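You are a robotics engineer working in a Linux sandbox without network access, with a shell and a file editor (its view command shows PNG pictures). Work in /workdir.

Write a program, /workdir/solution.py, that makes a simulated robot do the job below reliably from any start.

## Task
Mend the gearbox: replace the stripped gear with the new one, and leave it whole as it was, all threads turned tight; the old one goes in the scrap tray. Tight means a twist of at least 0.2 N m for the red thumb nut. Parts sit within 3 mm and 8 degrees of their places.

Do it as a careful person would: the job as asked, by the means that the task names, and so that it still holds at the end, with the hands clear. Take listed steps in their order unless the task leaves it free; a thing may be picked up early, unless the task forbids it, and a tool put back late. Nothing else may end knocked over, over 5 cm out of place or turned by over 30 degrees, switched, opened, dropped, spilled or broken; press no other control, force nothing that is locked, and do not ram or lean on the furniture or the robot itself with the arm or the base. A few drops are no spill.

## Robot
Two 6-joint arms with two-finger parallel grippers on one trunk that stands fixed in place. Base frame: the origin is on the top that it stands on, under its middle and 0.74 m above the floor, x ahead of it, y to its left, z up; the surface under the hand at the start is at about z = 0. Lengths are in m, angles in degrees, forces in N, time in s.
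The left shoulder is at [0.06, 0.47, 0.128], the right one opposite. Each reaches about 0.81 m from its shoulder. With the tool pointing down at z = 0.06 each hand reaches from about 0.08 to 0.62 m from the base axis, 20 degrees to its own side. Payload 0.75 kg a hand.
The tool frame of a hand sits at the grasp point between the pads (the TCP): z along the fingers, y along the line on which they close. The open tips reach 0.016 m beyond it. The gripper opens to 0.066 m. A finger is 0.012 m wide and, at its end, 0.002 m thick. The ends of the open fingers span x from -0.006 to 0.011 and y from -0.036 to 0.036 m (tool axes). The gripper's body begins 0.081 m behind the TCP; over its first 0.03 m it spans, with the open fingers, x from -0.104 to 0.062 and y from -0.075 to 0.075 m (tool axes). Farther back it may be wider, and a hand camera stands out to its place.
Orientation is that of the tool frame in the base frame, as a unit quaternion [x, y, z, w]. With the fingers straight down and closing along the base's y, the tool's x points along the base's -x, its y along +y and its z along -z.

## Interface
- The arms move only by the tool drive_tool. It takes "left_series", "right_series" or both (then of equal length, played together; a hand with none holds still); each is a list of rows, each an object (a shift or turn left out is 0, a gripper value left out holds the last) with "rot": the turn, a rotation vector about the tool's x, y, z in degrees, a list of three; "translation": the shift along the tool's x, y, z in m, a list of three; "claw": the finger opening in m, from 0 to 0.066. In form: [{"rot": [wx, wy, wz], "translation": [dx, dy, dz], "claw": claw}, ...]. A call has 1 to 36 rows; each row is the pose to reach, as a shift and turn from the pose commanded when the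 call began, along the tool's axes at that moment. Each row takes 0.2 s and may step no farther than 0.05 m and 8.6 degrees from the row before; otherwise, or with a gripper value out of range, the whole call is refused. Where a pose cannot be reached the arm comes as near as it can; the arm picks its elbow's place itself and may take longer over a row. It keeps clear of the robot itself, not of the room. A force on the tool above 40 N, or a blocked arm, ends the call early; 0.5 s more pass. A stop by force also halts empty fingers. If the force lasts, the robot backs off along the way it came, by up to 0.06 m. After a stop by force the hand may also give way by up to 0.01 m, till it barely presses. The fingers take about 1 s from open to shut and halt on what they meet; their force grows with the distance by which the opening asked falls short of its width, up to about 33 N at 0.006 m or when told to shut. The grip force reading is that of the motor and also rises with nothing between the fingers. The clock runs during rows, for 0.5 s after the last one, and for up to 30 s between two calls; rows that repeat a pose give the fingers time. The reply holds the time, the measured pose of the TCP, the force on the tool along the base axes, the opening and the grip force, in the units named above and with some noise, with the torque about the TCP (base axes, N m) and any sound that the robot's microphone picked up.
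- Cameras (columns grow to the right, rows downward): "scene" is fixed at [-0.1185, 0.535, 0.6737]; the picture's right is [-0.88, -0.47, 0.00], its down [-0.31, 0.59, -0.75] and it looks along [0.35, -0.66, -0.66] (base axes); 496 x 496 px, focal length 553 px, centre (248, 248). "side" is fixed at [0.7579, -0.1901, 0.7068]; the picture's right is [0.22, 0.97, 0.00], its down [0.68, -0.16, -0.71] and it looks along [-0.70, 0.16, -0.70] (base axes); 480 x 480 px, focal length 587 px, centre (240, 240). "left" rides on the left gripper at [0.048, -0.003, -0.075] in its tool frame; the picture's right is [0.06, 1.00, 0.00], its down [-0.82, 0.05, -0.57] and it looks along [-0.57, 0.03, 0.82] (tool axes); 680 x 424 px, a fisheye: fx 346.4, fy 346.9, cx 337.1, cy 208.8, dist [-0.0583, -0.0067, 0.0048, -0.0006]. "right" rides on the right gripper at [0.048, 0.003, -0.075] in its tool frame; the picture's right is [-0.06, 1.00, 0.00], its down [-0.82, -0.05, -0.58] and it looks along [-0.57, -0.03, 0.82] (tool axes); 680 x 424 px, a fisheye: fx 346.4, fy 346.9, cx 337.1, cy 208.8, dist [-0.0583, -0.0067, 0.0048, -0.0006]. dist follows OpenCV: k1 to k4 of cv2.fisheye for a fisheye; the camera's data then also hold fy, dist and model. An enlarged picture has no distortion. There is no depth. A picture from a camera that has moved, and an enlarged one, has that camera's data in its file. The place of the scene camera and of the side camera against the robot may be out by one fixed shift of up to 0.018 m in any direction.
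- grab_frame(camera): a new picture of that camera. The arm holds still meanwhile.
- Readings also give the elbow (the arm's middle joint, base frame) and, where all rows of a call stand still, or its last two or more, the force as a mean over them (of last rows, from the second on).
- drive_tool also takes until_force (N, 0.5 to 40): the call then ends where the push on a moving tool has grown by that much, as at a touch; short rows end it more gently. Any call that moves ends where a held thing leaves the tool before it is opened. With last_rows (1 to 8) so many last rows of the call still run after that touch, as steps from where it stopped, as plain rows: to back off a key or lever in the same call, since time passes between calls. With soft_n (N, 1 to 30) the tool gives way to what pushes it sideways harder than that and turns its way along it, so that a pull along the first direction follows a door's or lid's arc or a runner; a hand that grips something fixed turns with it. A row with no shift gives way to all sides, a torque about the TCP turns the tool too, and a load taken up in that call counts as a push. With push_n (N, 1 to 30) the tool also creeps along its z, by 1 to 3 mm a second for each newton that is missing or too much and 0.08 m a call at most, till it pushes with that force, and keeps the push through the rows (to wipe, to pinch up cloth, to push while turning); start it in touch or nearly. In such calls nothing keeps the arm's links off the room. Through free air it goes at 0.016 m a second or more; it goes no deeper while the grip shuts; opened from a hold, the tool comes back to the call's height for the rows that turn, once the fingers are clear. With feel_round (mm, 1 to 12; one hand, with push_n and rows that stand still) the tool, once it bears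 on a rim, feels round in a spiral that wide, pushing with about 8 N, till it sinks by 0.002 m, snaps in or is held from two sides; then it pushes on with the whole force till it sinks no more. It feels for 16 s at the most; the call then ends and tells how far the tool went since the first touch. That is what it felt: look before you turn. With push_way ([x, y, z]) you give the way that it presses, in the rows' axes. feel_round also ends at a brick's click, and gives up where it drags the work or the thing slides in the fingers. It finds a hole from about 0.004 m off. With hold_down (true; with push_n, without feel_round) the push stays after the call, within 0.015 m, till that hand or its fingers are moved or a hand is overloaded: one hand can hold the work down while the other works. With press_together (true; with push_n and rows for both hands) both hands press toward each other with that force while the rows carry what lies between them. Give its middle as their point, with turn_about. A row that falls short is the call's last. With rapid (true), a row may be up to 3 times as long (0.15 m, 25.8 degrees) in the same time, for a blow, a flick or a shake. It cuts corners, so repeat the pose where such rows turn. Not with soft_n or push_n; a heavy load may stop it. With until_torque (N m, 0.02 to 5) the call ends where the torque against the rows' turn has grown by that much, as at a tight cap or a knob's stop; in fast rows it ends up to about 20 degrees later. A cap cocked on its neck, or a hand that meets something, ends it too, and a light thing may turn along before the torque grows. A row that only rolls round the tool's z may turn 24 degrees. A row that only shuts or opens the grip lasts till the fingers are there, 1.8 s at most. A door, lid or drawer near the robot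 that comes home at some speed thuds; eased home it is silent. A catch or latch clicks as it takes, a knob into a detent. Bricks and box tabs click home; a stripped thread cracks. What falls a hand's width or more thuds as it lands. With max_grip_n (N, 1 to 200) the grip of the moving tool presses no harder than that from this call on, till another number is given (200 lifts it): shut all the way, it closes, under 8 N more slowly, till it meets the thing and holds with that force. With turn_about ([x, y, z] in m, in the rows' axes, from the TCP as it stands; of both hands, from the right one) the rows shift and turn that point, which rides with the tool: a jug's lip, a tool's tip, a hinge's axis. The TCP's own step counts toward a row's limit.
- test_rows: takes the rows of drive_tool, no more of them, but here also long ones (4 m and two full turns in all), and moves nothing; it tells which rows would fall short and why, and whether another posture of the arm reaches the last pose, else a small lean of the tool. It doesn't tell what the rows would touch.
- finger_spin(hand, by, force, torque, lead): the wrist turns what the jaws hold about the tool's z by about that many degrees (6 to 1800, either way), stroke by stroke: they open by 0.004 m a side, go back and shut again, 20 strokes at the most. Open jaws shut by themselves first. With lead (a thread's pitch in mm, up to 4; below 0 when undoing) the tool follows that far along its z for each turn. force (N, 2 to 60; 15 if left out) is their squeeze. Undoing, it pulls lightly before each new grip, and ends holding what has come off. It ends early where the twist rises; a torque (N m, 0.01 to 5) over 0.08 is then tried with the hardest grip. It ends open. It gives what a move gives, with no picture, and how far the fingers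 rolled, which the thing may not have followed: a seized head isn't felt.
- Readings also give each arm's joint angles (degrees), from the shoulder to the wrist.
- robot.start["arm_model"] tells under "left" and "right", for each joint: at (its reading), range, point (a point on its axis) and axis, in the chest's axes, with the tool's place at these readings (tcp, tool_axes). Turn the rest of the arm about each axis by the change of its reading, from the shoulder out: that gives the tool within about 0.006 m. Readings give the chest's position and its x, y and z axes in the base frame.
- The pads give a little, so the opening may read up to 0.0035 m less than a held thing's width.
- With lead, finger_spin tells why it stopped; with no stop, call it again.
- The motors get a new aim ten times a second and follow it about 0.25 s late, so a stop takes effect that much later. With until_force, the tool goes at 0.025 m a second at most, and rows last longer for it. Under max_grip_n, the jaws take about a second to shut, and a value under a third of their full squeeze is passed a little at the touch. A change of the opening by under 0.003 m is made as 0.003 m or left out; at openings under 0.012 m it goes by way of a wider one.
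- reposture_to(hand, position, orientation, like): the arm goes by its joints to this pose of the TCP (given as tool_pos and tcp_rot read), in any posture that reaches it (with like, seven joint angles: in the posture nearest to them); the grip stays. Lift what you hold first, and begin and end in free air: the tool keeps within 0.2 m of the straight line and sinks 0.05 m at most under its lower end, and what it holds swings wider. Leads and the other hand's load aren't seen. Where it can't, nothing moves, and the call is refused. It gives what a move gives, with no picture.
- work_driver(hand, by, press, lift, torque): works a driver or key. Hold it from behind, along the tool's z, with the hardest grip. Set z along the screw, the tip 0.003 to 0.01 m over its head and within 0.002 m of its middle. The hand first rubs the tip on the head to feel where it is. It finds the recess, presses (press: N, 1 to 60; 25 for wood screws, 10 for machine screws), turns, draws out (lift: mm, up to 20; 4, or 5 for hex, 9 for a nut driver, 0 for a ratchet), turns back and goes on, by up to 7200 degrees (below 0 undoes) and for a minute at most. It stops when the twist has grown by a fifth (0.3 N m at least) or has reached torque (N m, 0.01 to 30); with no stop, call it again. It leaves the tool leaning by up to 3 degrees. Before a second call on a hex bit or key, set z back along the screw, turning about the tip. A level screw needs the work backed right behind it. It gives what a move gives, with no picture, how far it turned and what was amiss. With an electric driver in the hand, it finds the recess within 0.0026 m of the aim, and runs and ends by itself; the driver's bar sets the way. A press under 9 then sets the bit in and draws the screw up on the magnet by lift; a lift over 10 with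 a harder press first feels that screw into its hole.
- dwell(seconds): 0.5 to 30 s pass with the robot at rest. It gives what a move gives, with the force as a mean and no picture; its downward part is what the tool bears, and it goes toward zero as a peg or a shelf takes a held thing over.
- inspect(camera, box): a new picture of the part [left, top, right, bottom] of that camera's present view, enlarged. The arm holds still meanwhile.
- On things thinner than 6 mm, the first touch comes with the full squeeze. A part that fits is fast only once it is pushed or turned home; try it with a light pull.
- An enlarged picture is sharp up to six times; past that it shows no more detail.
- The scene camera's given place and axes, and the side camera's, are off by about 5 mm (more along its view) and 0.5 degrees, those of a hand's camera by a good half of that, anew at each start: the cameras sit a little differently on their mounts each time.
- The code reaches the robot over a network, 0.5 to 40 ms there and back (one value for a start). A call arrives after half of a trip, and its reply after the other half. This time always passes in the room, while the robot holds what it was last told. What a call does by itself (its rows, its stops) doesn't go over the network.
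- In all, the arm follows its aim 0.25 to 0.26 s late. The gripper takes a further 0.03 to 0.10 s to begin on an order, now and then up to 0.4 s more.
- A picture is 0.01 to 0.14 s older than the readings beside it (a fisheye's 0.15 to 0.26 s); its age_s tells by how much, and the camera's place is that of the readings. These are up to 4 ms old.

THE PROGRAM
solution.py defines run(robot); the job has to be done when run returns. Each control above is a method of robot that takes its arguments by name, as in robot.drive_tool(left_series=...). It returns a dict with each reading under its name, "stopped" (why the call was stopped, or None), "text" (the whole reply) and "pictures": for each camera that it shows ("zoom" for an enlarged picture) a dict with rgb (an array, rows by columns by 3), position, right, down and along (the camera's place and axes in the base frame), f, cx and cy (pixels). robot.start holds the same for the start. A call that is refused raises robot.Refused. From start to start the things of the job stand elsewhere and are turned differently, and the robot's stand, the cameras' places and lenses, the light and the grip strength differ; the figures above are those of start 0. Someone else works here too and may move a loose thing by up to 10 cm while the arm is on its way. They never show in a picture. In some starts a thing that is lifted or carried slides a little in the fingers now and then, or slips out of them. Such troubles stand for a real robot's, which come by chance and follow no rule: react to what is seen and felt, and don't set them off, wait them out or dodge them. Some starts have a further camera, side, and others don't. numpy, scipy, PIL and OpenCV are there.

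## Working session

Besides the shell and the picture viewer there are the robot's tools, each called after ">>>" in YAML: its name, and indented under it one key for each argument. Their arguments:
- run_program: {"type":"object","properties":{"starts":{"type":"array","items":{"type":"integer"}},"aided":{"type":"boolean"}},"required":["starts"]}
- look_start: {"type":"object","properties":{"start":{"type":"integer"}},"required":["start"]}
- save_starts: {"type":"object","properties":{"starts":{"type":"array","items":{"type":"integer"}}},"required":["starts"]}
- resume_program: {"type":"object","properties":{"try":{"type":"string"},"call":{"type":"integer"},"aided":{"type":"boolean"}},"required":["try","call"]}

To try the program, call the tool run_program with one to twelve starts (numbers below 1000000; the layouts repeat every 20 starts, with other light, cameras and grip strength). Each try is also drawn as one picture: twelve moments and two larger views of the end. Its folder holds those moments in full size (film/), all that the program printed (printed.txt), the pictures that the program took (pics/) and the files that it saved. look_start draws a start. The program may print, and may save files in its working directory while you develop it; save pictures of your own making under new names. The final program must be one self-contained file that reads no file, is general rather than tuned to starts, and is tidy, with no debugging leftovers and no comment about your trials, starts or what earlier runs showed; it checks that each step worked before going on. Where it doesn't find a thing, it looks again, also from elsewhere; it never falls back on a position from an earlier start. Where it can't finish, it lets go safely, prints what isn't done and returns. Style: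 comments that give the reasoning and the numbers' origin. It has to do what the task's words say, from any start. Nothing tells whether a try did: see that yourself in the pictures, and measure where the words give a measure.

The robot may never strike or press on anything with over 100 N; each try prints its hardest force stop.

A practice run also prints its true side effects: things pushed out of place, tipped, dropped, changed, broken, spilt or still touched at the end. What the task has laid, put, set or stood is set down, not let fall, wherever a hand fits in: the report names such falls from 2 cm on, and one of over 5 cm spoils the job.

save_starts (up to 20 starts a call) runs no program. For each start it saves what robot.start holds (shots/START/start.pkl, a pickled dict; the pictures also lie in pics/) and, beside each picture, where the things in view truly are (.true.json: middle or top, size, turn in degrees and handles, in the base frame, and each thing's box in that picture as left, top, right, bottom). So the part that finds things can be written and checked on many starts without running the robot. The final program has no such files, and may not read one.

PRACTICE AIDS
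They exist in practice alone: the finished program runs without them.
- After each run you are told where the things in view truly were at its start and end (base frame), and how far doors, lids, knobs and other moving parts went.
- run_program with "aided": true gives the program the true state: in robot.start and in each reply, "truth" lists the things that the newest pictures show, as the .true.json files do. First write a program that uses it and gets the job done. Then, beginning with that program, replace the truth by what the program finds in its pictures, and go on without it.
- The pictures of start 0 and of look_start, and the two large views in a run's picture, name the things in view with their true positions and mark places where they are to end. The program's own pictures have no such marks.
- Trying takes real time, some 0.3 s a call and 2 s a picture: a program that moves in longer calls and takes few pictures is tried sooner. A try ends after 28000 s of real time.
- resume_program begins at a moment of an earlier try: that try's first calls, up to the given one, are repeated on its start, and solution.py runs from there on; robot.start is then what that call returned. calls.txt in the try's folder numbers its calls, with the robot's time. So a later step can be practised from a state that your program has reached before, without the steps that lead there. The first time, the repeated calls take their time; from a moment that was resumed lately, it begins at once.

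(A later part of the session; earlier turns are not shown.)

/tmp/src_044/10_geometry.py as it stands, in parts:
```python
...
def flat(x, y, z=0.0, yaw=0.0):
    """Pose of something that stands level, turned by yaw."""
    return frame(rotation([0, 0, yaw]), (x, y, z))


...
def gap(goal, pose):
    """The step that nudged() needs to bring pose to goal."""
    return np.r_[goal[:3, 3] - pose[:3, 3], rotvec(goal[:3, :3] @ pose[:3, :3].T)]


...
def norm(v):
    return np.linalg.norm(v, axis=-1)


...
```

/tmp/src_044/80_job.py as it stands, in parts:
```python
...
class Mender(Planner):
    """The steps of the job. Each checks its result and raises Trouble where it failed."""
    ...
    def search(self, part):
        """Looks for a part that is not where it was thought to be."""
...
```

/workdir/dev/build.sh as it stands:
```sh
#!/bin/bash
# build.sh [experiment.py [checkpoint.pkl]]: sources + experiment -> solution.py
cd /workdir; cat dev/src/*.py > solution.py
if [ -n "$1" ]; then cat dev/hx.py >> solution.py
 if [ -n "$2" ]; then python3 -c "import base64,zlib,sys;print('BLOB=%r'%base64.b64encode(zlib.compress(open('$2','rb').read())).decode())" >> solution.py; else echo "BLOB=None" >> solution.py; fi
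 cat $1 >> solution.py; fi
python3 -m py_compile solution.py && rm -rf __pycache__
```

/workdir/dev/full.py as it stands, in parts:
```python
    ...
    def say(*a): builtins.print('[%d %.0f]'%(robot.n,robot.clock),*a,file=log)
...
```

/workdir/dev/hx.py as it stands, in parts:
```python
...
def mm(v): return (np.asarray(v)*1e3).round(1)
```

```bash
cd /workdir/dev; cat > /tmp/slide.py <<'EOF'
def sabotage(robot,M,say):
    take=Mender.take
    rng=np.random.default_rng(int(1e4*abs(robot.start['left_tool_pos'][0])))
    def t(s,part,goals):
        take(s,part,goals)
        d=rng.uniform(0.004,0.0075); say('FAKE',mm(d))
        part.in_hand=part.in_hand@flat(0,0,d)
    Mender.take=t
EOF
cat /tmp/slide.py full.py > /tmp/slidefull.py; ./build.sh /tmp/slidefull.py
```

```text
(no output)
```

>>> run_program:
  starts: [148,131,147,141]

```text
start 148: the program ran to its end; ended at 357 s after 118 calls; force stops 0; side effects: none; picture: runs/046_start148/film.png
truly, at the start (base frame, m): new gear middle [0.032, -0.095, 0.011], turned -27.0 degrees; middle gear middle [0.15, -0.052, 0.042], turned -90.0 degrees; output gear middle [0.15, -0.088, 0.053], turned -90.0 degrees; bearing bridge middle [0.15, -0.05, 0.07], turned -90.0 degrees; red thumb nut middle [0.15, 0.034, 0.081], turned -90.0 degrees; red thumb nut middle [0.15, -0.134, 0.081], turned -90.0 degrees; stripped gear middle [0.15, -0.016, 0.031], turned -90.0 degrees; scrap tray top [0.159, 0.248, 0.004], turned -125.0 degrees; leaflet middle [0.377, -0.105, 0.133], turned -90.0 degrees; gearbox case middle [0.181, -0.05, 0.05], turned -90.0 degrees; scrap tray middle [0.159, 0.248, 0.015], turned -125.0 degrees; parts bin middle [0.4, 0.5, 0.043], turned -92.0 degrees
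truly, at the end (base frame, m): new gear middle [0.032, -0.095, 0.011], turned -27.0 degrees; middle gear middle [0.15, -0.052, 0.042], turned -90.0 degrees; output gear middle [0.15, -0.088, 0.053], turned -90.0 degrees; bearing bridge middle [0.15, -0.05, 0.07], turned -90.0 degrees; red thumb nut middle [0.15, 0.034, 0.087], turned -100.0 degrees; red thumb nut middle [0.15, -0.134, 0.081], turned -90.0 degrees; stripped gear middle [0.15, -0.016, 0.031], turned -90.0 degrees; scrap tray top [0.159, 0.248, 0.004], turned -125.0 degrees; limit switch middle [0.328, 0.545, 0.013], turned -90.0 degrees; parts bin middle [0.4, 0.5, 0.043], turned -92.0 degrees; parts bin middle [0.4, -0.6, 0.043], turned -88.0 degrees; scrap tray middle [0.159, 0.248, 0.015], turned -125.0 degrees; hex bolt middle [0.476, -0.564, 0.009], turned -89.0 degrees; leaflet middle [0.377, -0.105, 0.133], turned -90.0 degrees
[110] TROUBLE the first nut cannot be set down with this grip
[110] TROUBLE the first nut cannot be set down with this grip
[110] TROUBLE the first nut cannot be set down with this grip
[110] TROUBLE the first nut cannot be set down with this grip
[110] TROUBLE the first nut cannot be set down with this grip
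[110] TROUBLE the first nut cannot be set down with this grip
[110] TROUBLE the first nut cannot be set down with this grip
[110] TROUBLE the first nut cannot be set down with this grip
GAVE UP take the first nut off
[110] TROUBLE the first nut cannot be set down with this grip
[110] TROUBLE the first nut cannot be set down with this grip
[110] TROUBLE the first nut cannot be set down with this grip
[110] TROUBLE the first nut cannot be set down with this grip
[110] TROUBLE the first nut cannot be set down with this grip
[110] TROUBLE the first nut cannot be set down with this grip
[110] TROUBLE the first nut cannot be set down with this grip
[110] TROUBLE the first nut cannot be set down with this grip
cpu 42

start 131: the program ran to its end; ended at 355 s after 118 calls; force stops 0; side effects: none; picture: runs/046_start131/film.png
truly, at the start (base frame, m): new gear middle [0.183, -0.276, 0.011], turned -41.0 degrees; middle gear middle [0.15, -0.052, 0.042], turned -90.0 degrees; output gear middle [0.15, -0.088, 0.053], turned -90.0 degrees; bearing bridge middle [0.15, -0.05, 0.07], turned -90.0 degrees; red thumb nut middle [0.15, 0.034, 0.081], turned -90.0 degrees; red thumb nut middle [0.15, -0.134, 0.081], turned -90.0 degrees; stripped gear middle [0.15, -0.016, 0.031], turned -90.0 degrees; scrap tray top [0.094, 0.231, 0.004], turned -59.0 degrees; leaflet middle [0.386, 0.005, 0.133], turned -93.0 degrees; gearbox case middle [0.181, -0.05, 0.05], turned -90.0 degrees; scrap tray middle [0.094, 0.231, 0.015], turned -59.0 degrees
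truly, at the end (base frame, m): new gear middle [0.183, -0.276, 0.011], turned -41.0 degrees; middle gear middle [0.15, -0.052, 0.042], turned -90.0 degrees; output gear middle [0.15, -0.088, 0.053], turned -90.0 degrees; bearing bridge middle [0.15, -0.05, 0.07], turned -90.0 degrees; red thumb nut middle [0.151, 0.034, 0.087], turned -102.0 degrees; red thumb nut middle [0.15, -0.134, 0.081], turned -90.0 degrees; stripped gear middle [0.15, -0.016, 0.031], turned -90.0 degrees; scrap tray top [0.094, 0.231, 0.004], turned -59.0 degrees; parts bin middle [0.4, 0.5, 0.043], turned -92.0 degrees; parts bin middle [0.4, -0.6, 0.043], turned -88.0 degrees; hex bolt middle [0.369, -0.63, 0.009], turned -87.0 degrees; hex bolt middle [0.476, -0.564, 0.009], turned -89.0 degrees; scrap tray middle [0.094, 0.231, 0.015], turned -59.0 degrees
[109] TROUBLE the first nut cannot be set down with this grip
[109] TROUBLE the first nut cannot be set down with this grip
[109] TROUBLE the first nut cannot be set down with this grip
[109] TROUBLE the first nut cannot be set down with this grip
[109] TROUBLE the first nut cannot be set down with this grip
[109] TROUBLE the first nut cannot be set down with this grip
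[109] TROUBLE the first nut cannot be set down with this grip
[109] TROUBLE the first nut cannot be set down with this grip
GAVE UP take the first nut off
[109] TROUBLE the first nut cannot be set down with this grip
[109] TROUBLE the first nut cannot be set down with this grip
[109] TROUBLE the first nut cannot be set down with this grip
[109] TROUBLE the first nut cannot be set down with this grip
[109] TROUBLE the first nut cannot be set down with this grip
[109] TROUBLE the first nut cannot be set down with this grip
[109] TROUBLE the first nut cannot be set down with this grip
[109] TROUBLE the first nut cannot be set down with this grip
cpu 40

start 147: the program ran to its end; ended at 373 s after 125 calls; force stops 0; side effects: none; picture: runs/046_start147/film.png
truly, at the start (base frame, m): new gear middle [0.088, -0.306, 0.011], turned 105.0 degrees; middle gear middle [0.15, -0.052, 0.042], turned -90.0 degrees; output gear middle [0.15, -0.088, 0.053], turned -90.0 degrees; bearing bridge middle [0.15, -0.05, 0.07], turned -90.0 degrees; red thumb nut middle [0.15, 0.034, 0.081], turned -90.0 degrees; red thumb nut middle [0.15, -0.134, 0.081], turned -90.0 degrees; stripped gear middle [0.15, -0.016, 0.031], turned -90.0 degrees; scrap tray top [0.131, 0.163, 0.004], turned -76.0 degrees; leaflet middle [0.375, -0.102, 0.133], turned -85.0 degrees; gearbox case middle [0.181, -0.05, 0.05], turned -90.0 degrees; scrap tray middle [0.131, 0.163, 0.015], turned -76.0 degrees
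truly, at the end (base frame, m): new gear middle [0.088, -0.306, 0.011], turned 105.0 degrees; middle gear middle [0.15, -0.052, 0.042], turned -90.0 degrees; output gear middle [0.15, -0.088, 0.053], turned -90.0 degrees; bearing bridge middle [0.15, -0.05, 0.07], turned -90.0 degrees; red thumb nut middle [0.15, 0.034, 0.087], turned -114.0 degrees; red thumb nut middle [0.15, -0.134, 0.081], turned -90.0 degrees; stripped gear middle [0.15, -0.016, 0.031], turned -90.0 degrees; scrap tray top [0.131, 0.163, 0.004], turned -76.0 degrees; limit switch middle [0.328, 0.545, 0.013], turned -90.0 degrees; parts bin middle [0.4, 0.5, 0.043], turned -92.0 degrees; hex bolt middle [0.41, -0.566, 0.009], turned -86.0 degrees; parts bin middle [0.4, -0.6, 0.043], turned -88.0 degrees; hex bolt middle [0.369, -0.63, 0.009], turned -87.0 degrees; hex bolt middle [0.476, -0.564, 0.009], turned -89.0 degrees; leaflet middle [0.375, -0.102, 0.133], turned -85.0 degrees; scrap tray middle [0.131, 0.163, 0.015], turned -76.0 degrees
[116] TROUBLE the first nut cannot be set down with this grip
[116] TROUBLE the first nut cannot be set down with this grip
[116] TROUBLE the first nut cannot be set down with this grip
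[116] TROUBLE the first nut cannot be set down with this grip
[116] TROUBLE the first nut cannot be set down with this grip
[116] TROUBLE the first nut cannot be set down with this grip
[116] TROUBLE the first nut cannot be set down with this grip
[116] TROUBLE the first nut cannot be set down with this grip
GAVE UP take the first nut off
[116] TROUBLE the first nut cannot be set down with this grip
[116] TROUBLE the first nut cannot be set down with this grip
[116] TROUBLE the first nut cannot be set down with this grip
[116] TROUBLE the first nut cannot be set down with this grip
[116] TROUBLE the first nut cannot be set down with this grip
[116] TROUBLE the first nut cannot be set down with this grip
[116] TROUBLE the first nut cannot be set down with this grip
[116] TROUBLE the first nut cannot be set down with this grip
cpu 43

start 141: the program ran to its end; ended at 238 s after 97 calls; force stops 0; side effects: none; picture: runs/046_start141/film.png
truly, at the start (base frame, m): new gear middle [0.083, -0.117, 0.011], turned 14.0 degrees; middle gear middle [0.15, 0.048, 0.042], turned -90.0 degrees; output gear middle [0.15, 0.012, 0.053], turned -90.0 degrees; bearing bridge middle [0.15, 0.05, 0.07], turned -90.0 degrees; red thumb nut middle [0.15, 0.134, 0.081], turned -90.0 degrees; red thumb nut middle [0.15, -0.034, 0.081], turned -90.0 degrees; stripped gear middle [0.15, 0.084, 0.031], turned -90.0 degrees; scrap tray top [0.093, 0.277, 0.004], turned -73.0 degrees; parts bin middle [0.4, -0.5, 0.043], turned -88.0 degrees; hex bolt middle [0.388, -0.466, 0.009], turned -90.0 degrees; hex bolt middle [0.41, -0.466, 0.009], turned -86.0 degrees; hex bolt middle [0.369, -0.53, 0.009], turned -87.0 degrees; hex bolt middle [0.476, -0.464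, 0.009], turned -89.0 degrees; limit switch middle [0.325, 0.56, 0.013], turned -93.0 degrees; limit switch middle [0.384, 0.56, 0.013], turned -94.0 degrees; parts bin middle [0.4, 0.6, 0.043], turned -92.0 degrees
truly, at the end (base frame, m): new gear middle [0.083, -0.117, 0.011], turned 14.0 degrees; middle gear middle [0.15, 0.048, 0.042], turned -90.0 degrees; output gear middle [0.15, 0.012, 0.053], turned -90.0 degrees; bearing bridge middle [0.15, 0.05, 0.07], turned -90.0 degrees; red thumb nut middle [0.15, 0.134, 0.087], turned -84.0 degrees; red thumb nut middle [0.15, -0.034, 0.081], turned -90.0 degrees; stripped gear middle [0.15, 0.084, 0.031], turned -90.0 degrees; scrap tray top [0.093, 0.277, 0.004], turned -73.0 degrees; hex bolt middle [0.388, -0.466, 0.009], turned -90.0 degrees; parts bin middle [0.4, -0.5, 0.043], turned -88.0 degrees; limit switch middle [0.325, 0.56, 0.013], turned -93.0 degrees; hex bolt middle [0.369, -0.53, 0.009], turned -87.0 degrees; hex bolt middle [0.41, -0.466, 0.009], turned -86.0 degrees; limit switch middle [0.384, 0.56, 0.013], turned -94.0 degrees; parts bin middle [0.4, 0.6, 0.043], turned -92.0 degrees; hex bolt middle [0.476, -0.464, 0.009], turned -89.0 degrees
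[89] TROUBLE the first nut cannot be set down with this grip
[89] TROUBLE the first nut cannot be set down with this grip
[89] TROUBLE the first nut cannot be set down with this grip
[89] TROUBLE the first nut cannot be set down with this grip
[89] TROUBLE the first nut cannot be set down with this grip
[89] TROUBLE the first nut cannot be set down with this grip
[89] TROUBLE the first nut cannot be set down with this grip
[89] TROUBLE the first nut cannot be set down with this grip
GAVE UP take the first nut off
[89] TROUBLE the first nut cannot be set down with this grip
[89] TROUBLE the first nut cannot be set down with this grip
[89] TROUBLE the first nut cannot be set down with this grip
[89] TROUBLE the first nut cannot be set down with this grip
[89] TROUBLE the first nut cannot be set down with this grip
[89] TROUBLE the first nut cannot be set down with this grip
[89] TROUBLE the first nut cannot be set down with this grip
[89] TROUBLE the first nut cannot be set down with this grip
cpu 35
```

```bash
cd /workdir/dev; cat > /tmp/slide.py <<'EOF'
def sabotage(robot,M,say):
    sl=Mender.sight_load
    rng=np.random.default_rng(int(1e4*abs(robot.start['left_tool_pos'][0])))
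    def t(s,view,part):
        keep=part.in_hand.copy()
        for d in (0.003,0.005,0.007,0.009):
            part.in_hand=keep@flat(0,0,d)
            ok=sl(s,view,part)
            say('FAKE',part.name,mm(d),ok,mm(gap(part.in_hand,keep)[:3]))
        part.in_hand=keep
        return sl(s,view,part)
    Mender.sight_load=t
EOF
cat /tmp/slide.py full.py > /tmp/slidefull.py; ./build.sh /tmp/slidefull.py
```

```text
(no output)
```

>>> run_program:
  starts: [148,131,147]

```text
start 148: the program ran to its end; ended at 1625 s after 587 calls; force stops 0; side effects: none; picture: runs/047_start148/film.png
truly, at the start (base frame, m): new gear middle [0.032, -0.095, 0.011], turned -27.0 degrees; middle gear middle [0.15, -0.052, 0.042], turned -90.0 degrees; output gear middle [0.15, -0.088, 0.053], turned -90.0 degrees; bearing bridge middle [0.15, -0.05, 0.07], turned -90.0 degrees; red thumb nut middle [0.15, 0.034, 0.081], turned -90.0 degrees; red thumb nut middle [0.15, -0.134, 0.081], turned -90.0 degrees; stripped gear middle [0.15, -0.016, 0.031], turned -90.0 degrees; scrap tray top [0.159, 0.248, 0.004], turned -125.0 degrees; leaflet middle [0.377, -0.105, 0.133], turned -90.0 degrees; gearbox case middle [0.181, -0.05, 0.05], turned -90.0 degrees; scrap tray middle [0.159, 0.248, 0.015], turned -125.0 degrees; parts bin middle [0.4, 0.5, 0.043], turned -92.0 degrees
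truly, at the end (base frame, m): new gear middle [0.15, -0.016, 0.031], turned -88.0 degrees; middle gear middle [0.15, -0.052, 0.042], turned -92.0 degrees; output gear middle [0.15, -0.088, 0.053], turned -103.0 degrees; bearing bridge middle [0.15, -0.05, 0.069], turned -91.0 degrees; red thumb nut middle [0.151, 0.034, 0.081], turned -9.0 degrees; red thumb nut middle [0.149, -0.134, 0.081], turned -95.0 degrees; stripped gear middle [0.155, 0.249, 0.015], turned -52.0 degrees; scrap tray top [0.159, 0.248, 0.004], turned -125.0 degrees; limit switch middle [0.328, 0.545, 0.013], turned -90.0 degrees; parts bin middle [0.4, 0.5, 0.043], turned -92.0 degrees; parts bin middle [0.4, -0.6, 0.043], turned -88.0 degrees; hex bolt middle [0.369, -0.63, 0.009], turned -87.0 degrees; scrap tray middle [0.159, 0.248, 0.015], turned -125.0 degrees; leaflet middle [0.377, -0.105, 0.133], turned -90.0 degrees
[297] TROUBLE the new gear is not where it was
DONE
cpu 306

start 131: the program ran to its end; ended at 1558 s after 555 calls; force stops 0; side effects: none; picture: runs/047_start131/film.png
truly, at the start (base frame, m): new gear middle [0.183, -0.276, 0.011], turned -41.0 degrees; middle gear middle [0.15, -0.052, 0.042], turned -90.0 degrees; output gear middle [0.15, -0.088, 0.053], turned -90.0 degrees; bearing bridge middle [0.15, -0.05, 0.07], turned -90.0 degrees; red thumb nut middle [0.15, 0.034, 0.081], turned -90.0 degrees; red thumb nut middle [0.15, -0.134, 0.081], turned -90.0 degrees; stripped gear middle [0.15, -0.016, 0.031], turned -90.0 degrees; scrap tray top [0.094, 0.231, 0.004], turned -59.0 degrees; leaflet middle [0.386, 0.005, 0.133], turned -93.0 degrees; gearbox case middle [0.181, -0.05, 0.05], turned -90.0 degrees; scrap tray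 middle [0.094, 0.231, 0.015], turned -59.0 degrees
truly, at the end (base frame, m): new gear middle [0.202, 0.279, 0.011], turned 120.0 degrees; middle gear middle [0.264, -0.24, 0.011], turned 149.0 degrees; output gear middle [0.403, -0.36, 0.011], turned -31.0 degrees; bearing bridge middle [0.323, -0.36, 0.005], turned -105.0 degrees; red thumb nut middle [0.203, 0.141, 0.008], turned 175.0 degrees; red thumb nut middle [0.264, -0.32, 0.008], turned -95.0 degrees; stripped gear middle [0.097, 0.232, 0.015], turned -150.0 degrees; scrap tray top [0.094, 0.231, 0.004], turned -59.0 degrees; limit switch middle [0.325, 0.46, 0.013], turned -93.0 degrees; parts bin middle [0.4, 0.5, 0.043], turned -92.0 degrees; parts bin middle [0.4, -0.6, 0.043], turned -88.0 degrees; hex bolt middle [0.369, -0.63, 0.009], turned -87.0 degrees; scrap tray middle [0.094, 0.231, 0.015], turned -59.0 degrees
[315] TROUBLE the new gear is not where it was
[443] TROUBLE the right hand did not get hold of the new gear
[457] TROUBLE the right hand did not get hold of the new gear
[471] TROUBLE the right hand did not get hold of the new gear
[490] TROUBLE the right hand did not get hold of the new gear
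[505] TROUBLE the right hand did not get hold of the new gear
[522] TROUBLE the right hand did not get hold of the new gear
[537] TROUBLE the right hand did not get hold of the new gear
GAVE UP put the new gear on
[553] TROUBLE the new gear is not where it was
cpu 343

start 147: the program ran to its end; ended at 1324 s after 526 calls; force stops 0; side effects: none; picture: runs/047_start147/film.png
truly, at the start (base frame, m): new gear middle [0.088, -0.306, 0.011], turned 105.0 degrees; middle gear middle [0.15, -0.052, 0.042], turned -90.0 degrees; output gear middle [0.15, -0.088, 0.053], turned -90.0 degrees; bearing bridge middle [0.15, -0.05, 0.07], turned -90.0 degrees; red thumb nut middle [0.15, 0.034, 0.081], turned -90.0 degrees; red thumb nut middle [0.15, -0.134, 0.081], turned -90.0 degrees; stripped gear middle [0.15, -0.016, 0.031], turned -90.0 degrees; scrap tray top [0.131, 0.163, 0.004], turned -76.0 degrees; leaflet middle [0.375, -0.102, 0.133], turned -85.0 degrees; gearbox case middle [0.181, -0.05, 0.05], turned -90.0 degrees; scrap tray middle [0.131, 0.163, 0.015], turned -76.0 degrees
truly, at the end (base frame, m): new gear middle [0.15, -0.016, 0.031], turned -36.0 degrees; middle gear middle [0.15, -0.052, 0.042], turned -114.0 degrees; output gear middle [0.15, -0.088, 0.053], turned -121.0 degrees; bearing bridge middle [0.15, -0.05, 0.069], turned -91.0 degrees; red thumb nut middle [0.151, 0.034, 0.081], turned -134.0 degrees; red thumb nut middle [0.149, -0.134, 0.081], turned -129.0 degrees; stripped gear middle [0.131, 0.163, 0.015], turned -7.0 degrees; scrap tray top [0.131, 0.163, 0.004], turned -76.0 degrees; limit switch middle [0.328, 0.545, 0.013], turned -90.0 degrees; parts bin middle [0.4, 0.5, 0.043],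 turned -92.0 degrees; parts bin middle [0.4, -0.6, 0.043], turned -88.0 degrees; hex bolt middle [0.369, -0.63, 0.009], turned -87.0 degrees; leaflet middle [0.375, -0.102, 0.133], turned -85.0 degrees; scrap tray middle [0.131, 0.163, 0.015], turned -76.0 degrees
DONE
cpu 253
```

```bash
cd /workdir/runs; grep -h FAKE 047_*/log.txt | awk '{$1="";$2="";print}' | python -c "
import sys,re,numpy as np,collections
bad=0;n=0
for l in sys.stdin:
    m=re.search(r'FAKE (.*?) ([\d.]+) (True|False) \[(.*?)\]',l); e=np.array([float(x) for x in m[4].split()]); n+=1
    if m[3]=='False' or np.linalg.norm(e)>1.8: print(l.strip()); bad+=1
print(bad,n)"; grep -v "twist\|on pin\|lowered\|caught\|FAKE" 047_start131/log.txt | awk '/^\[2[89][0-9] |^\[3|^\[4[0-5]/{p=1} /^\[46/{p=0} p' | cut -c1-170 | head -130
```

```text
FAKE first nut 7.0 True [ 0.6 -0.2 -1.7]
FAKE stripped gear 7.0 True [-0.1 -0.5 -2. ]
FAKE stripped gear 9.0 True [ 0.1 -0.5 -2.5]
FAKE new gear 3.0 True [ 0.4 -0.6 1.7]
FAKE new gear 9.0 True [ 0.4 -0.6 1.7]
FAKE bridge 3.0 True [-0.1 -0.4 2.9]
FAKE bridge 5.0 True [-0.1 -0.3 2.6]
FAKE bridge 7.0 True [ 0. -0.3 2.4]
FAKE bridge 9.0 True [-0.1 -0.4 2.8]
FAKE first nut 9.0 True [ 0.9 0.3 -1.7]
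FAKE second nut 5.0 True [ 0.2 -0.8 -1.7]
FAKE second nut 7.0 True [ 0.3 -0.8 -2. ]
FAKE second nut 9.0 True [ 0.6 -0.8 -2.4]
FAKE output gear 3.0 True [-0.3 0. 4.2]
FAKE output gear 5.0 True [-0.4 0.1 4.6]
FAKE output gear 7.0 True [-0.4 0.1 4.4]
FAKE output gear 9.0 True [-0.3 0. 4.1]
17 156
[40 72] CK 01 call 40 t 71.9
[40 72] straddle first nut None
[44 93]    part first nut 0.86 [-0.7 -0.3  1.3] z 75.3
     v044 left [(0.98, 359), (0.86, 76)]
[100 310]    part first nut 0.88 [-0.4 -0.2  7.2] z 81.2
     v100 left [(0.92, 247), (0.88, 80)]
[100 310] take first nut None
[103 314]    part first nut 0.93 [-0.1 -0.6  6.3] z 80.3
     v103 left [(0.99, 312), (0.93, 95)]
[108 323] set_down first nut left
[112 330]    load first nut 0.9 [-0.4 -0.3  2. ] tilt 0.7 w 26.1 1
[112 330]    load first nut 0.88 [-0.6 -0.3  3.8] tilt 0.6 w 26.1 1
[112 330]    load first nut 0.83 [-0.6 -0.2  5.2] tilt 0.4 w 26.1 11
[112 330]    load first nut 0.9 [-1.5 -0.3  7.9] tilt 0.7 w 26.1 11
[112 330]    load first nut 0.89 [-0.1 -0.3 -0.5] tilt 0.7 w 26.1 1
     v112 left [(0.9, 75), (0.88, 73), (0.83, 69), (0.9, 75), (0.89, 74), (0.98, 52)]
[120 350]    part first nut 0.92 [-0.2 -0.5  1. ] z 1.0
     v120 left [(0.96, 45), (0.92, 91)]
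[120 350] CK 02 call 120 t 350.2
[120 350] straddle second nut None
[125 364]    part second nut 0.91 [ 0.1  0.1 -0.8] z 73.2
     v125 right [(0.96, 286), (0.91, 96)]
[168 564]    part second nut 0.89 [0.3 0.6 6.3] z 80.3
     v168 right [(0.99, 143), (0.89, 94)]
[168 564] take second nut None
[171 572]    part second nut 0.9 [-0.   0.2  6.1] z 80.1
     v171 right [(0.98, 282), (0.9, 95)]
[176 580] set_down second nut right
[180 586]    load second nut 0.87 [-0.3  0.   3.5] tilt 0.3 w 26.4 1
[180 586]    load second nut 0.9 [-0.2  0.   5.2] tilt 0.5 w 26.4 1
[180 586]    load second nut 0.8 [0.2 0.2 6.4] tilt 1.0 w 26.4 11
[180 586]    load second nut 0.87 [-0.5  0.   9.5] tilt 0.3 w 26.4 11
[180 586]    load second nut 0.88 [-0.3 -0.   0.8] tilt 0.2 w 26.4 1
     v180 right [(0.87, 75), (0.9, 77), (0.8, 69), (0.87, 75), (0.88, 75), (0.62, 106), (0.61, 105)]
[189 609]    part second nut 0.93 [ 0.  -0.2  0.1] z 0.1
     v189 right [(1.0, 23), (1.0, 23), (0.93, 99)]
[189 609] CK 03 call 189 t 609.3
[189 609] take bridge None
[193 619]    part bridge 0.89 [ 0.4 -0.1  0. ] z 65.0
     v193 right [(0.99, 308), (0.89, 138)]
[203 634] set_down bridge right
[207 642]    load bridge 0.88 [-0.5 -0.3  2.7] tilt 1.5 w 29.4 1
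[207 642]    load bridge 0.88 [-0.9 -0.2  4.6] tilt 1.7 w 29.4 1
[207 642]    load bridge 0.87 [-1.3 -0.2  6.3] tilt 2.0 w 29.4 1
[207 642]    load bridge 0.87 [-1.8 -0.1  8.1] tilt 2.5 w 29.4 2
[207 642]    load bridge 0.88 [ 0.2 -0.3  0. ] tilt 1.1 w 29.4 1
     v207 right [(0.88, 120), (0.88, 120), (0.87, 119), (0.87, 119), (0.88, 121), (0.0, 0), (0.0, 0)]
[216 664]    part bridge 0.98 [ 0.5 -0.   0.5] z 0.5
     v216 right [(0.0, 0), (0.0, 0), (0.98, 153)]
[216 664] CK 04 call 216 t 664.2
[216 664] take output gear None
[220 674]    part output gear 0.82 [0.1 0.  0.4] z 42.4
     v220 right [(0.81, 300), (0.82, 115)]
[225 683] set_down output gear right
[229 691]    load output gear 0.96 [-0.7  0.   3.5] tilt 0.1 w 19.2 1
[229 691]    load output gear 0.96 [-0.8  0.   5.4] tilt 0.1 w 19.2 1
[229 691]    load output gear 0.97 [-0.9  0.   7.2] tilt 0.2 w 19.2 1
[229 691]    load output gear 0.96 [-1.1  0.   9.2] tilt 0.2 w 19.2 2
[229 691]    load output gear 0.96 [-0.5  0.   0.6] tilt 0.1 w 19.2 1
     v229 right [(0.96, 117), (0.96, 117), (0.97, 117), (0.96, 117), (0.96, 118), (0.0, 0), (0.0, 0)]
[237 704]    part output gear 0.97 [ 0.3 -0.  -0. ] z -0.0
     v237 right [(0.0, 0), (0.0, 0), (0.97, 153)]
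[237 704] CK 05 call 237 t 704.1
[237 704] take middle gear None
[241 714]    part middle gear 0.8 [ 0.1 -0.2 -1.1] z 29.9
     v241 right [(0.99, 322), (0.8, 125)]
[249 728] set_down middle gear right
[254 740]    load middle gear 0.91 [-0.1  0.4  2.6] tilt 0.5 w 19.8 1
[254 740]    load middle gear 0.91 [-0.4  0.4  4.5] tilt 0.5 w 19.8 1
[254 740]    load middle gear 0.88 [-0.6  0.4  6.3] tilt 0.5 w 19.8 1
[254 740]    load middle gear 0.89 [-1.   0.4  8.2] tilt 0.5 w 19.8 2
[254 740]    load middle gear 0.91 [ 0.4  0.4 -0.2] tilt 0.5 w 19.8 1
     v254 right [(0.91, 106), (0.91, 106), (0.88, 102), (0.89, 103), (0.91, 105), (0.95, 87)]
[262 753]    part middle gear 0.96 [ 0.1 -0.  -0.7] z -0.7
     v262 right [(0.74, 57), (0.96, 141)]
[262 753] CK 06 call 262 t 753.0
[262 753] take stripped gear None
[268 771]    part stripped gear 0.71 [ 0.1  0.2 -1.4] z 18.6
     v268 left [(0.93, 371), (0.71, 102)]
[276 786] set_down stripped gear left
[280 791]    load stripped gear 0.71 [-1.4 -0.4  1.2] tilt 0.7 w 19.6 11
[280 791]    load stripped gear 0.69 [-2.  -0.4  3. ] tilt 0.7 w 19.6 11
[280 791]    load stripped gear 0.7 [-2.5 -0.5  4.6] tilt 0.6 w 19.6 11
[280 791]    load stripped gear 0.66 [-3.  -0.5  6. ] tilt 0.7 w 19.6 11
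[280 791]    load stripped gear 0.71 [-0.5 -0.4 -1.4] tilt 0.8 w 19.6 11
[280 791]    part scrap tray 1.0 [ 0.7  0.  -0.7] z -0.7
     v280 left [(0.71, 79), (0.69, 77), (0.7, 78), (0.66, 74), (0.71, 80), (0.37, 27), (0.37, 27), (1.0, 75)]
[288 824]    part stripped gear 0.79 [ 3.2  1.4 -0.2] z 3.8
     v288 left [(0.48, 12), (0.48, 12), (0.79, 105)]
[288 824] CK 07 call 288 t 824.1
[288 824] take new gear None
[293 836]    part new gear 0.97 [0.  0.3 0.6] z 0.6
     v293 right [(0.34, 40), (0.34, 40), (0.97, 126)]
[296 841] put_on new gear right
[300 848]    load new gear 0.84 [-1.4  0.1  2.4] tilt 0.3 w 19.6 11
[300 848]    load new gear 0.88 [-2.4  0.2  4.8] tilt 0.2 w 19.6 11
[300 848]    load new gear 0.83 [-2.9  0.1  6.4] tilt 0.3 w 19.6 11
[300 848]    load new gear 0.84 [-3.4  0.1  8. ] tilt 0.3 w 19.6 11
[300 848]    load new gear 0.87 [-0.6  0.1 -0.1] tilt 0.3 w 19.6 1
     v300 right [(0.84, 64), (0.88, 65), (0.83, 64), (0.84, 64), (0.87, 65), (0.93, 284)]
[315 889]    part new gear 0.5 [2.3 0.1 8.8] z 28.8
[315 889] TROUBLE the new gear is not where it was
     v315 right [(0.86, 339), (0.5, 41)]
[315 889] search new gear None
[319 894]    part new gear 0.52 [-1.   0.  11.8] z 31.8
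     v319 right [(0.76, 281), (0.52, 41)]
     v323 right [(0.84, 445)]
     v326 right [(0.98, 379)]
     v329 right [(0.95, 504)]
[332 920]    fallen 0.49 0.31 53 [ 288.9 -186.    23.6] tilt 123
     v332 right [(1.0, 59), (0.31, 53)]
     v336 right [(0.35, 68), (0.35, 67)]
[341 950]    fallen 0.38 0.35 60 [ 296.6 -176.4   16.5] tilt 116
     v341 right [(0.56, 90), (0.56, 90), (0.35, 60)]
     v345 right [(0.0, 0), (0.0, 0)]
     v348 right [(0.69, 362)]
     v351 right [(0.79, 263)]
     v355 left [(0.97, 39), (0.97, 39)]
     v358 left [(0.85, 488)]
     v361 left [(0.88, 246)]
     v365 right [(0.99, 276)]
[368 1011]    fallen 0.61 0.38 64 [219.6  -4.6  57. ] tilt 155
     v368 right [(0.81, 210), (0.38, 64)]
[372 1034]    fallen 0.33 0.42 66 [218.6  22.7  60.2] tilt 108
     v372 left [(0.71, 304), (0.42, 66)]
[376 1053]    fallen 0.56 0.46 74 [123.8  37.4  55.8] tilt 141
     v376 left [(0.89, 328), (0.46, 74)]
     v381 left [(0.83, 104)]
[385 1088]    fallen 0.32 0.44 72 [146.6  72.9  55.5] tilt 136
     v385 left [(0.84, 250), (0.44, 72)]
```

```bash
cd /workdir/runs/047_start131; awk '/^\[300 /{p=1} /^\[332/{p=0} p' log.txt | cut -c1-170; awk '/^\[385 /{p=1} p' log.txt | grep -v "  v[0-9]\|FAKE" | cut -c1-150 | head -70; python -c "
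import cv2,numpy as np
ims=[cv2.imread('v%03d.jpg'%n) for n in (300,315,319,323)]
cv2.imwrite('/tmp/m.png',np.vstack([np.hstack(ims[:2]),np.hstack(ims[2:])]))"
```

```text
[300 848]    load new gear 0.84 [-1.4  0.1  2.4] tilt 0.3 w 19.6 11
[300 848] FAKE new gear 3.0 True [-0.4  0.1 -0.5]
[300 848]    load new gear 0.88 [-2.4  0.2  4.8] tilt 0.2 w 19.6 11
[300 848] FAKE new gear 5.0 True [-0.7  0.2  0.1]
[300 848]    load new gear 0.83 [-2.9  0.1  6.4] tilt 0.3 w 19.6 11
[300 848] FAKE new gear 7.0 True [-0.5  0.1 -0.2]
[300 848]    load new gear 0.84 [-3.4  0.1  8. ] tilt 0.3 w 19.6 11
[300 848] FAKE new gear 9.0 True [-0.4  0.1 -0.5]
[300 848]    load new gear 0.87 [-0.6  0.1 -0.1] tilt 0.3 w 19.6 1
[308 877]    caught -10.4 [0.8 3.5 4.3] True
[311 884]    lowered 0.5 [ 4.   7.5 14.2]
     v300 right [(0.84, 64), (0.88, 65), (0.83, 64), (0.84, 64), (0.87, 65), (0.93, 284)]
[315 889]    part new gear 0.5 [2.3 0.1 8.8] z 28.8
[315 889] TROUBLE the new gear is not where it was
     v315 right [(0.86, 339), (0.5, 41)]
[315 889] search new gear None
[319 894]    part new gear 0.52 [-1.   0.  11.8] z 31.8
     v319 right [(0.76, 281), (0.52, 41)]
     v323 right [(0.84, 445)]
     v326 right [(0.98, 379)]
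     v329 right [(0.95, 504)]
[385 1088]    fallen 0.32 0.44 72 [146.6  72.9  55.5] tilt 136
[390 1114]    fallen 0.39 0.48 48 [136.9  -9.4  86.3] tilt 120
[403 1180]    fallen 0.48 0.43 54 [140.5 -35.4  62.1] tilt 126
[407 1202]    fallen 0.37 0.55 90 [146.5 -18.9  23.9] tilt 174
[411 1217]    fallen 0.37 0.84 139 [147.6 -16.   19.6] tilt 180
[415 1232]    fallen 0.37 0.77 137 [147.3 -17.   31.3] tilt 0
[419 1240]    fallen 0.37 0.56 94 [147.7 -15.   16.3] tilt 177
[419 1240] take new gear None
[424 1266]    part new gear 0.93 [ 0.1 -0.3 -0.2] z 8.1
[429 1273] hand_over new gear left
[433 1283]    load new gear 0.93 [-1.   0.3  2.8] tilt 0.3 w 48.8 1
[433 1283]    load new gear 0.95 [-1.6  0.2  4.6] tilt 0.5 w 48.8 1
[433 1283]    load new gear 0.97 [-2.2  0.2  6.4] tilt 0.7 w 48.8 2
[433 1283]    load new gear 0.94 [-2.7  0.1  8. ] tilt 0.9 w 48.8 2
[433 1283]    load new gear 0.93 [-0.1  0.3  0.1] tilt 0.1 w 48.8 1
[436 1292]    offered 0.75 128 [-1.1  0.7 -1.2] tilt 0.7
[439 1297]    offered 0.76 118 [0.2 0.3 0.8] tilt 0.7
[443 1306] TROUBLE the right hand did not get hold of the new gear
[443 1306] hand_over new gear left
[447 1315]    load new gear 0.91 [-0.8 -0.   2.7] tilt 0.4 w 48.8 1
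[447 1315]    load new gear 0.91 [-1.4 -0.1  4.5] tilt 0.6 w 48.8 1
[447 1315]    load new gear 0.93 [-2.  -0.1  6.3] tilt 0.7 w 48.8 2
[447 1315]    load new gear 0.94 [-2.6 -0.1  8. ] tilt 0.9 w 48.8 2
[447 1315]    load new gear 0.9 [ 0.1 -0.  -0. ] tilt 0.3 w 48.8 1
[450 1324]    offered 0.83 139 [-0.2 -1.  -1. ] tilt 0.8
[453 1328]    offered 0.78 120 [ 0.7 -0.7  0.4] tilt 1.3
[457 1337] TROUBLE the right hand did not get hold of the new gear
[457 1337] hand_over new gear left
[461 1345]    load new gear 0.9 [-0.9  0.   2.7] tilt 0.2 w 48.8 1
[461 1345]    load new gear 0.91 [-1.5 -0.   4.6] tilt 0.3 w 48.8 1
[461 1345]    load new gear 0.92 [-2.1 -0.1  6.3] tilt 0.4 w 48.8 2
[461 1345]    load new gear 0.94 [-2.6 -0.1  8.1] tilt 0.6 w 48.8 2
[461 1345]    load new gear 0.91 [0. 0. 0.] tilt 0.1 w 48.8 1
[464 1353]    offered 0.8 135 [-0.6  0.8 -1.3] tilt 0.5
[467 1358]    offered 0.76 119 [-0.3  0.3  1.1] tilt 0.6
[471 1367] TROUBLE the right hand did not get hold of the new gear
[471 1367] hand_over new gear left
[475 1375]    load new gear 0.85 [-0.9 -0.1  2.7] tilt 0.4 w 48.8 11
[475 1375]    load new gear 0.86 [-1.5 -0.1  4.6] tilt 0.5 w 48.8 1
[475 1375]    load new gear 0.88 [-2.  -0.1  6.4] tilt 0.6 w 48.8 2
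[475 1375]    load new gear 0.89 [-2.6 -0.1  8.1] tilt 0.8 w 48.8 2
[475 1375]    load new gear 0.86 [ 0.1 -0.1  0. ] tilt 0.3 w 48.8 1
[478 1387]    offered 0.81 136 [ 0.2 -1.3 -0.9] tilt 0.4
[484 1395]    offered 0.77 120 [-0.2 -0.3 -0.4] tilt 0.9
[490 1407] TROUBLE the right hand did not get hold of the new gear
[490 1407] hand_over new gear left
[494 1419]    load new gear 0.93 [-0.9  0.1  2.6] tilt 0.3 w 48.8 1
[494 1419]    load new gear 0.93 [-1.4  0.1  4.4] tilt 0.4 w 48.8 1
[494 1419]    load new gear 0.92 [-1.9  0.1  6.1] tilt 0.5 w 48.8 2
[494 1419]    load new gear 0.93 [-2.9  0.1  8.2] tilt 0.3 w 48.8 11
[494 1419]    load new gear 0.93 [ 0.   0.1 -0.1] tilt 0.4 w 48.8 1
[497 1431]    offered 0.74 124 [-1.4 -0.1 -3.8] tilt 1.5
[501 1437]    offered 0.73 113 [-0.  -0.4 -0.1] tilt 1.1
[505 1446] TROUBLE the right hand did not get hold of the new gear
[505 1446] hand_over new gear left
[510 1457]    load new gear 0.93 [-1.  -0.   2.8] tilt 0.1 w 48.8 1
[510 1457]    load new gear 0.91 [-1.5 -0.   4.6] tilt 0.3 w 48.8 1
[510 1457]    load new gear 0.92 [-2.1 -0.   6.3] tilt 0.4 w 48.8 2
[510 1457]    load new gear 0.93 [-3.  -0.   8.4] tilt 0.1 w 48.8 11
[510 1457]    load new gear 0.93 [-0.1 -0.   0. ] tilt 0.1 w 48.8 1
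[513 1470]    offered 0.8 133 [-1.3 -1.  -2.5] tilt 1.1
[516 1474]    offered 0.76 118 [ 0.3 -0.2  0.2] tilt 0.8
[522 1486] TROUBLE the right hand did not get hold of the new gear
[522 1486] hand_over new gear left
[527 1496]    load new gear 0.89 [-0.7 -0.1  2.6] tilt 0.5 w 48.8 1
[527 1496]    load new gear 0.89 [-1.3 -0.1  4.4] tilt 0.6 w 48.8 1
[527 1496]    load new gear 0.89 [-1.9 -0.1  6.3] tilt 0.8 w 48.8 2
[527 1496]    load new gear 0.89 [-2.7 -0.1  8.2] tilt 0.5 w 48.8 11
[527 1496]    load new gear 0.86 [ 0.  -0.1  0. ] tilt 0.2 w 48.8 1
[530 1508]    offered 0.73 123 [-1.2 -0.4 -4. ] tilt 0.6
```

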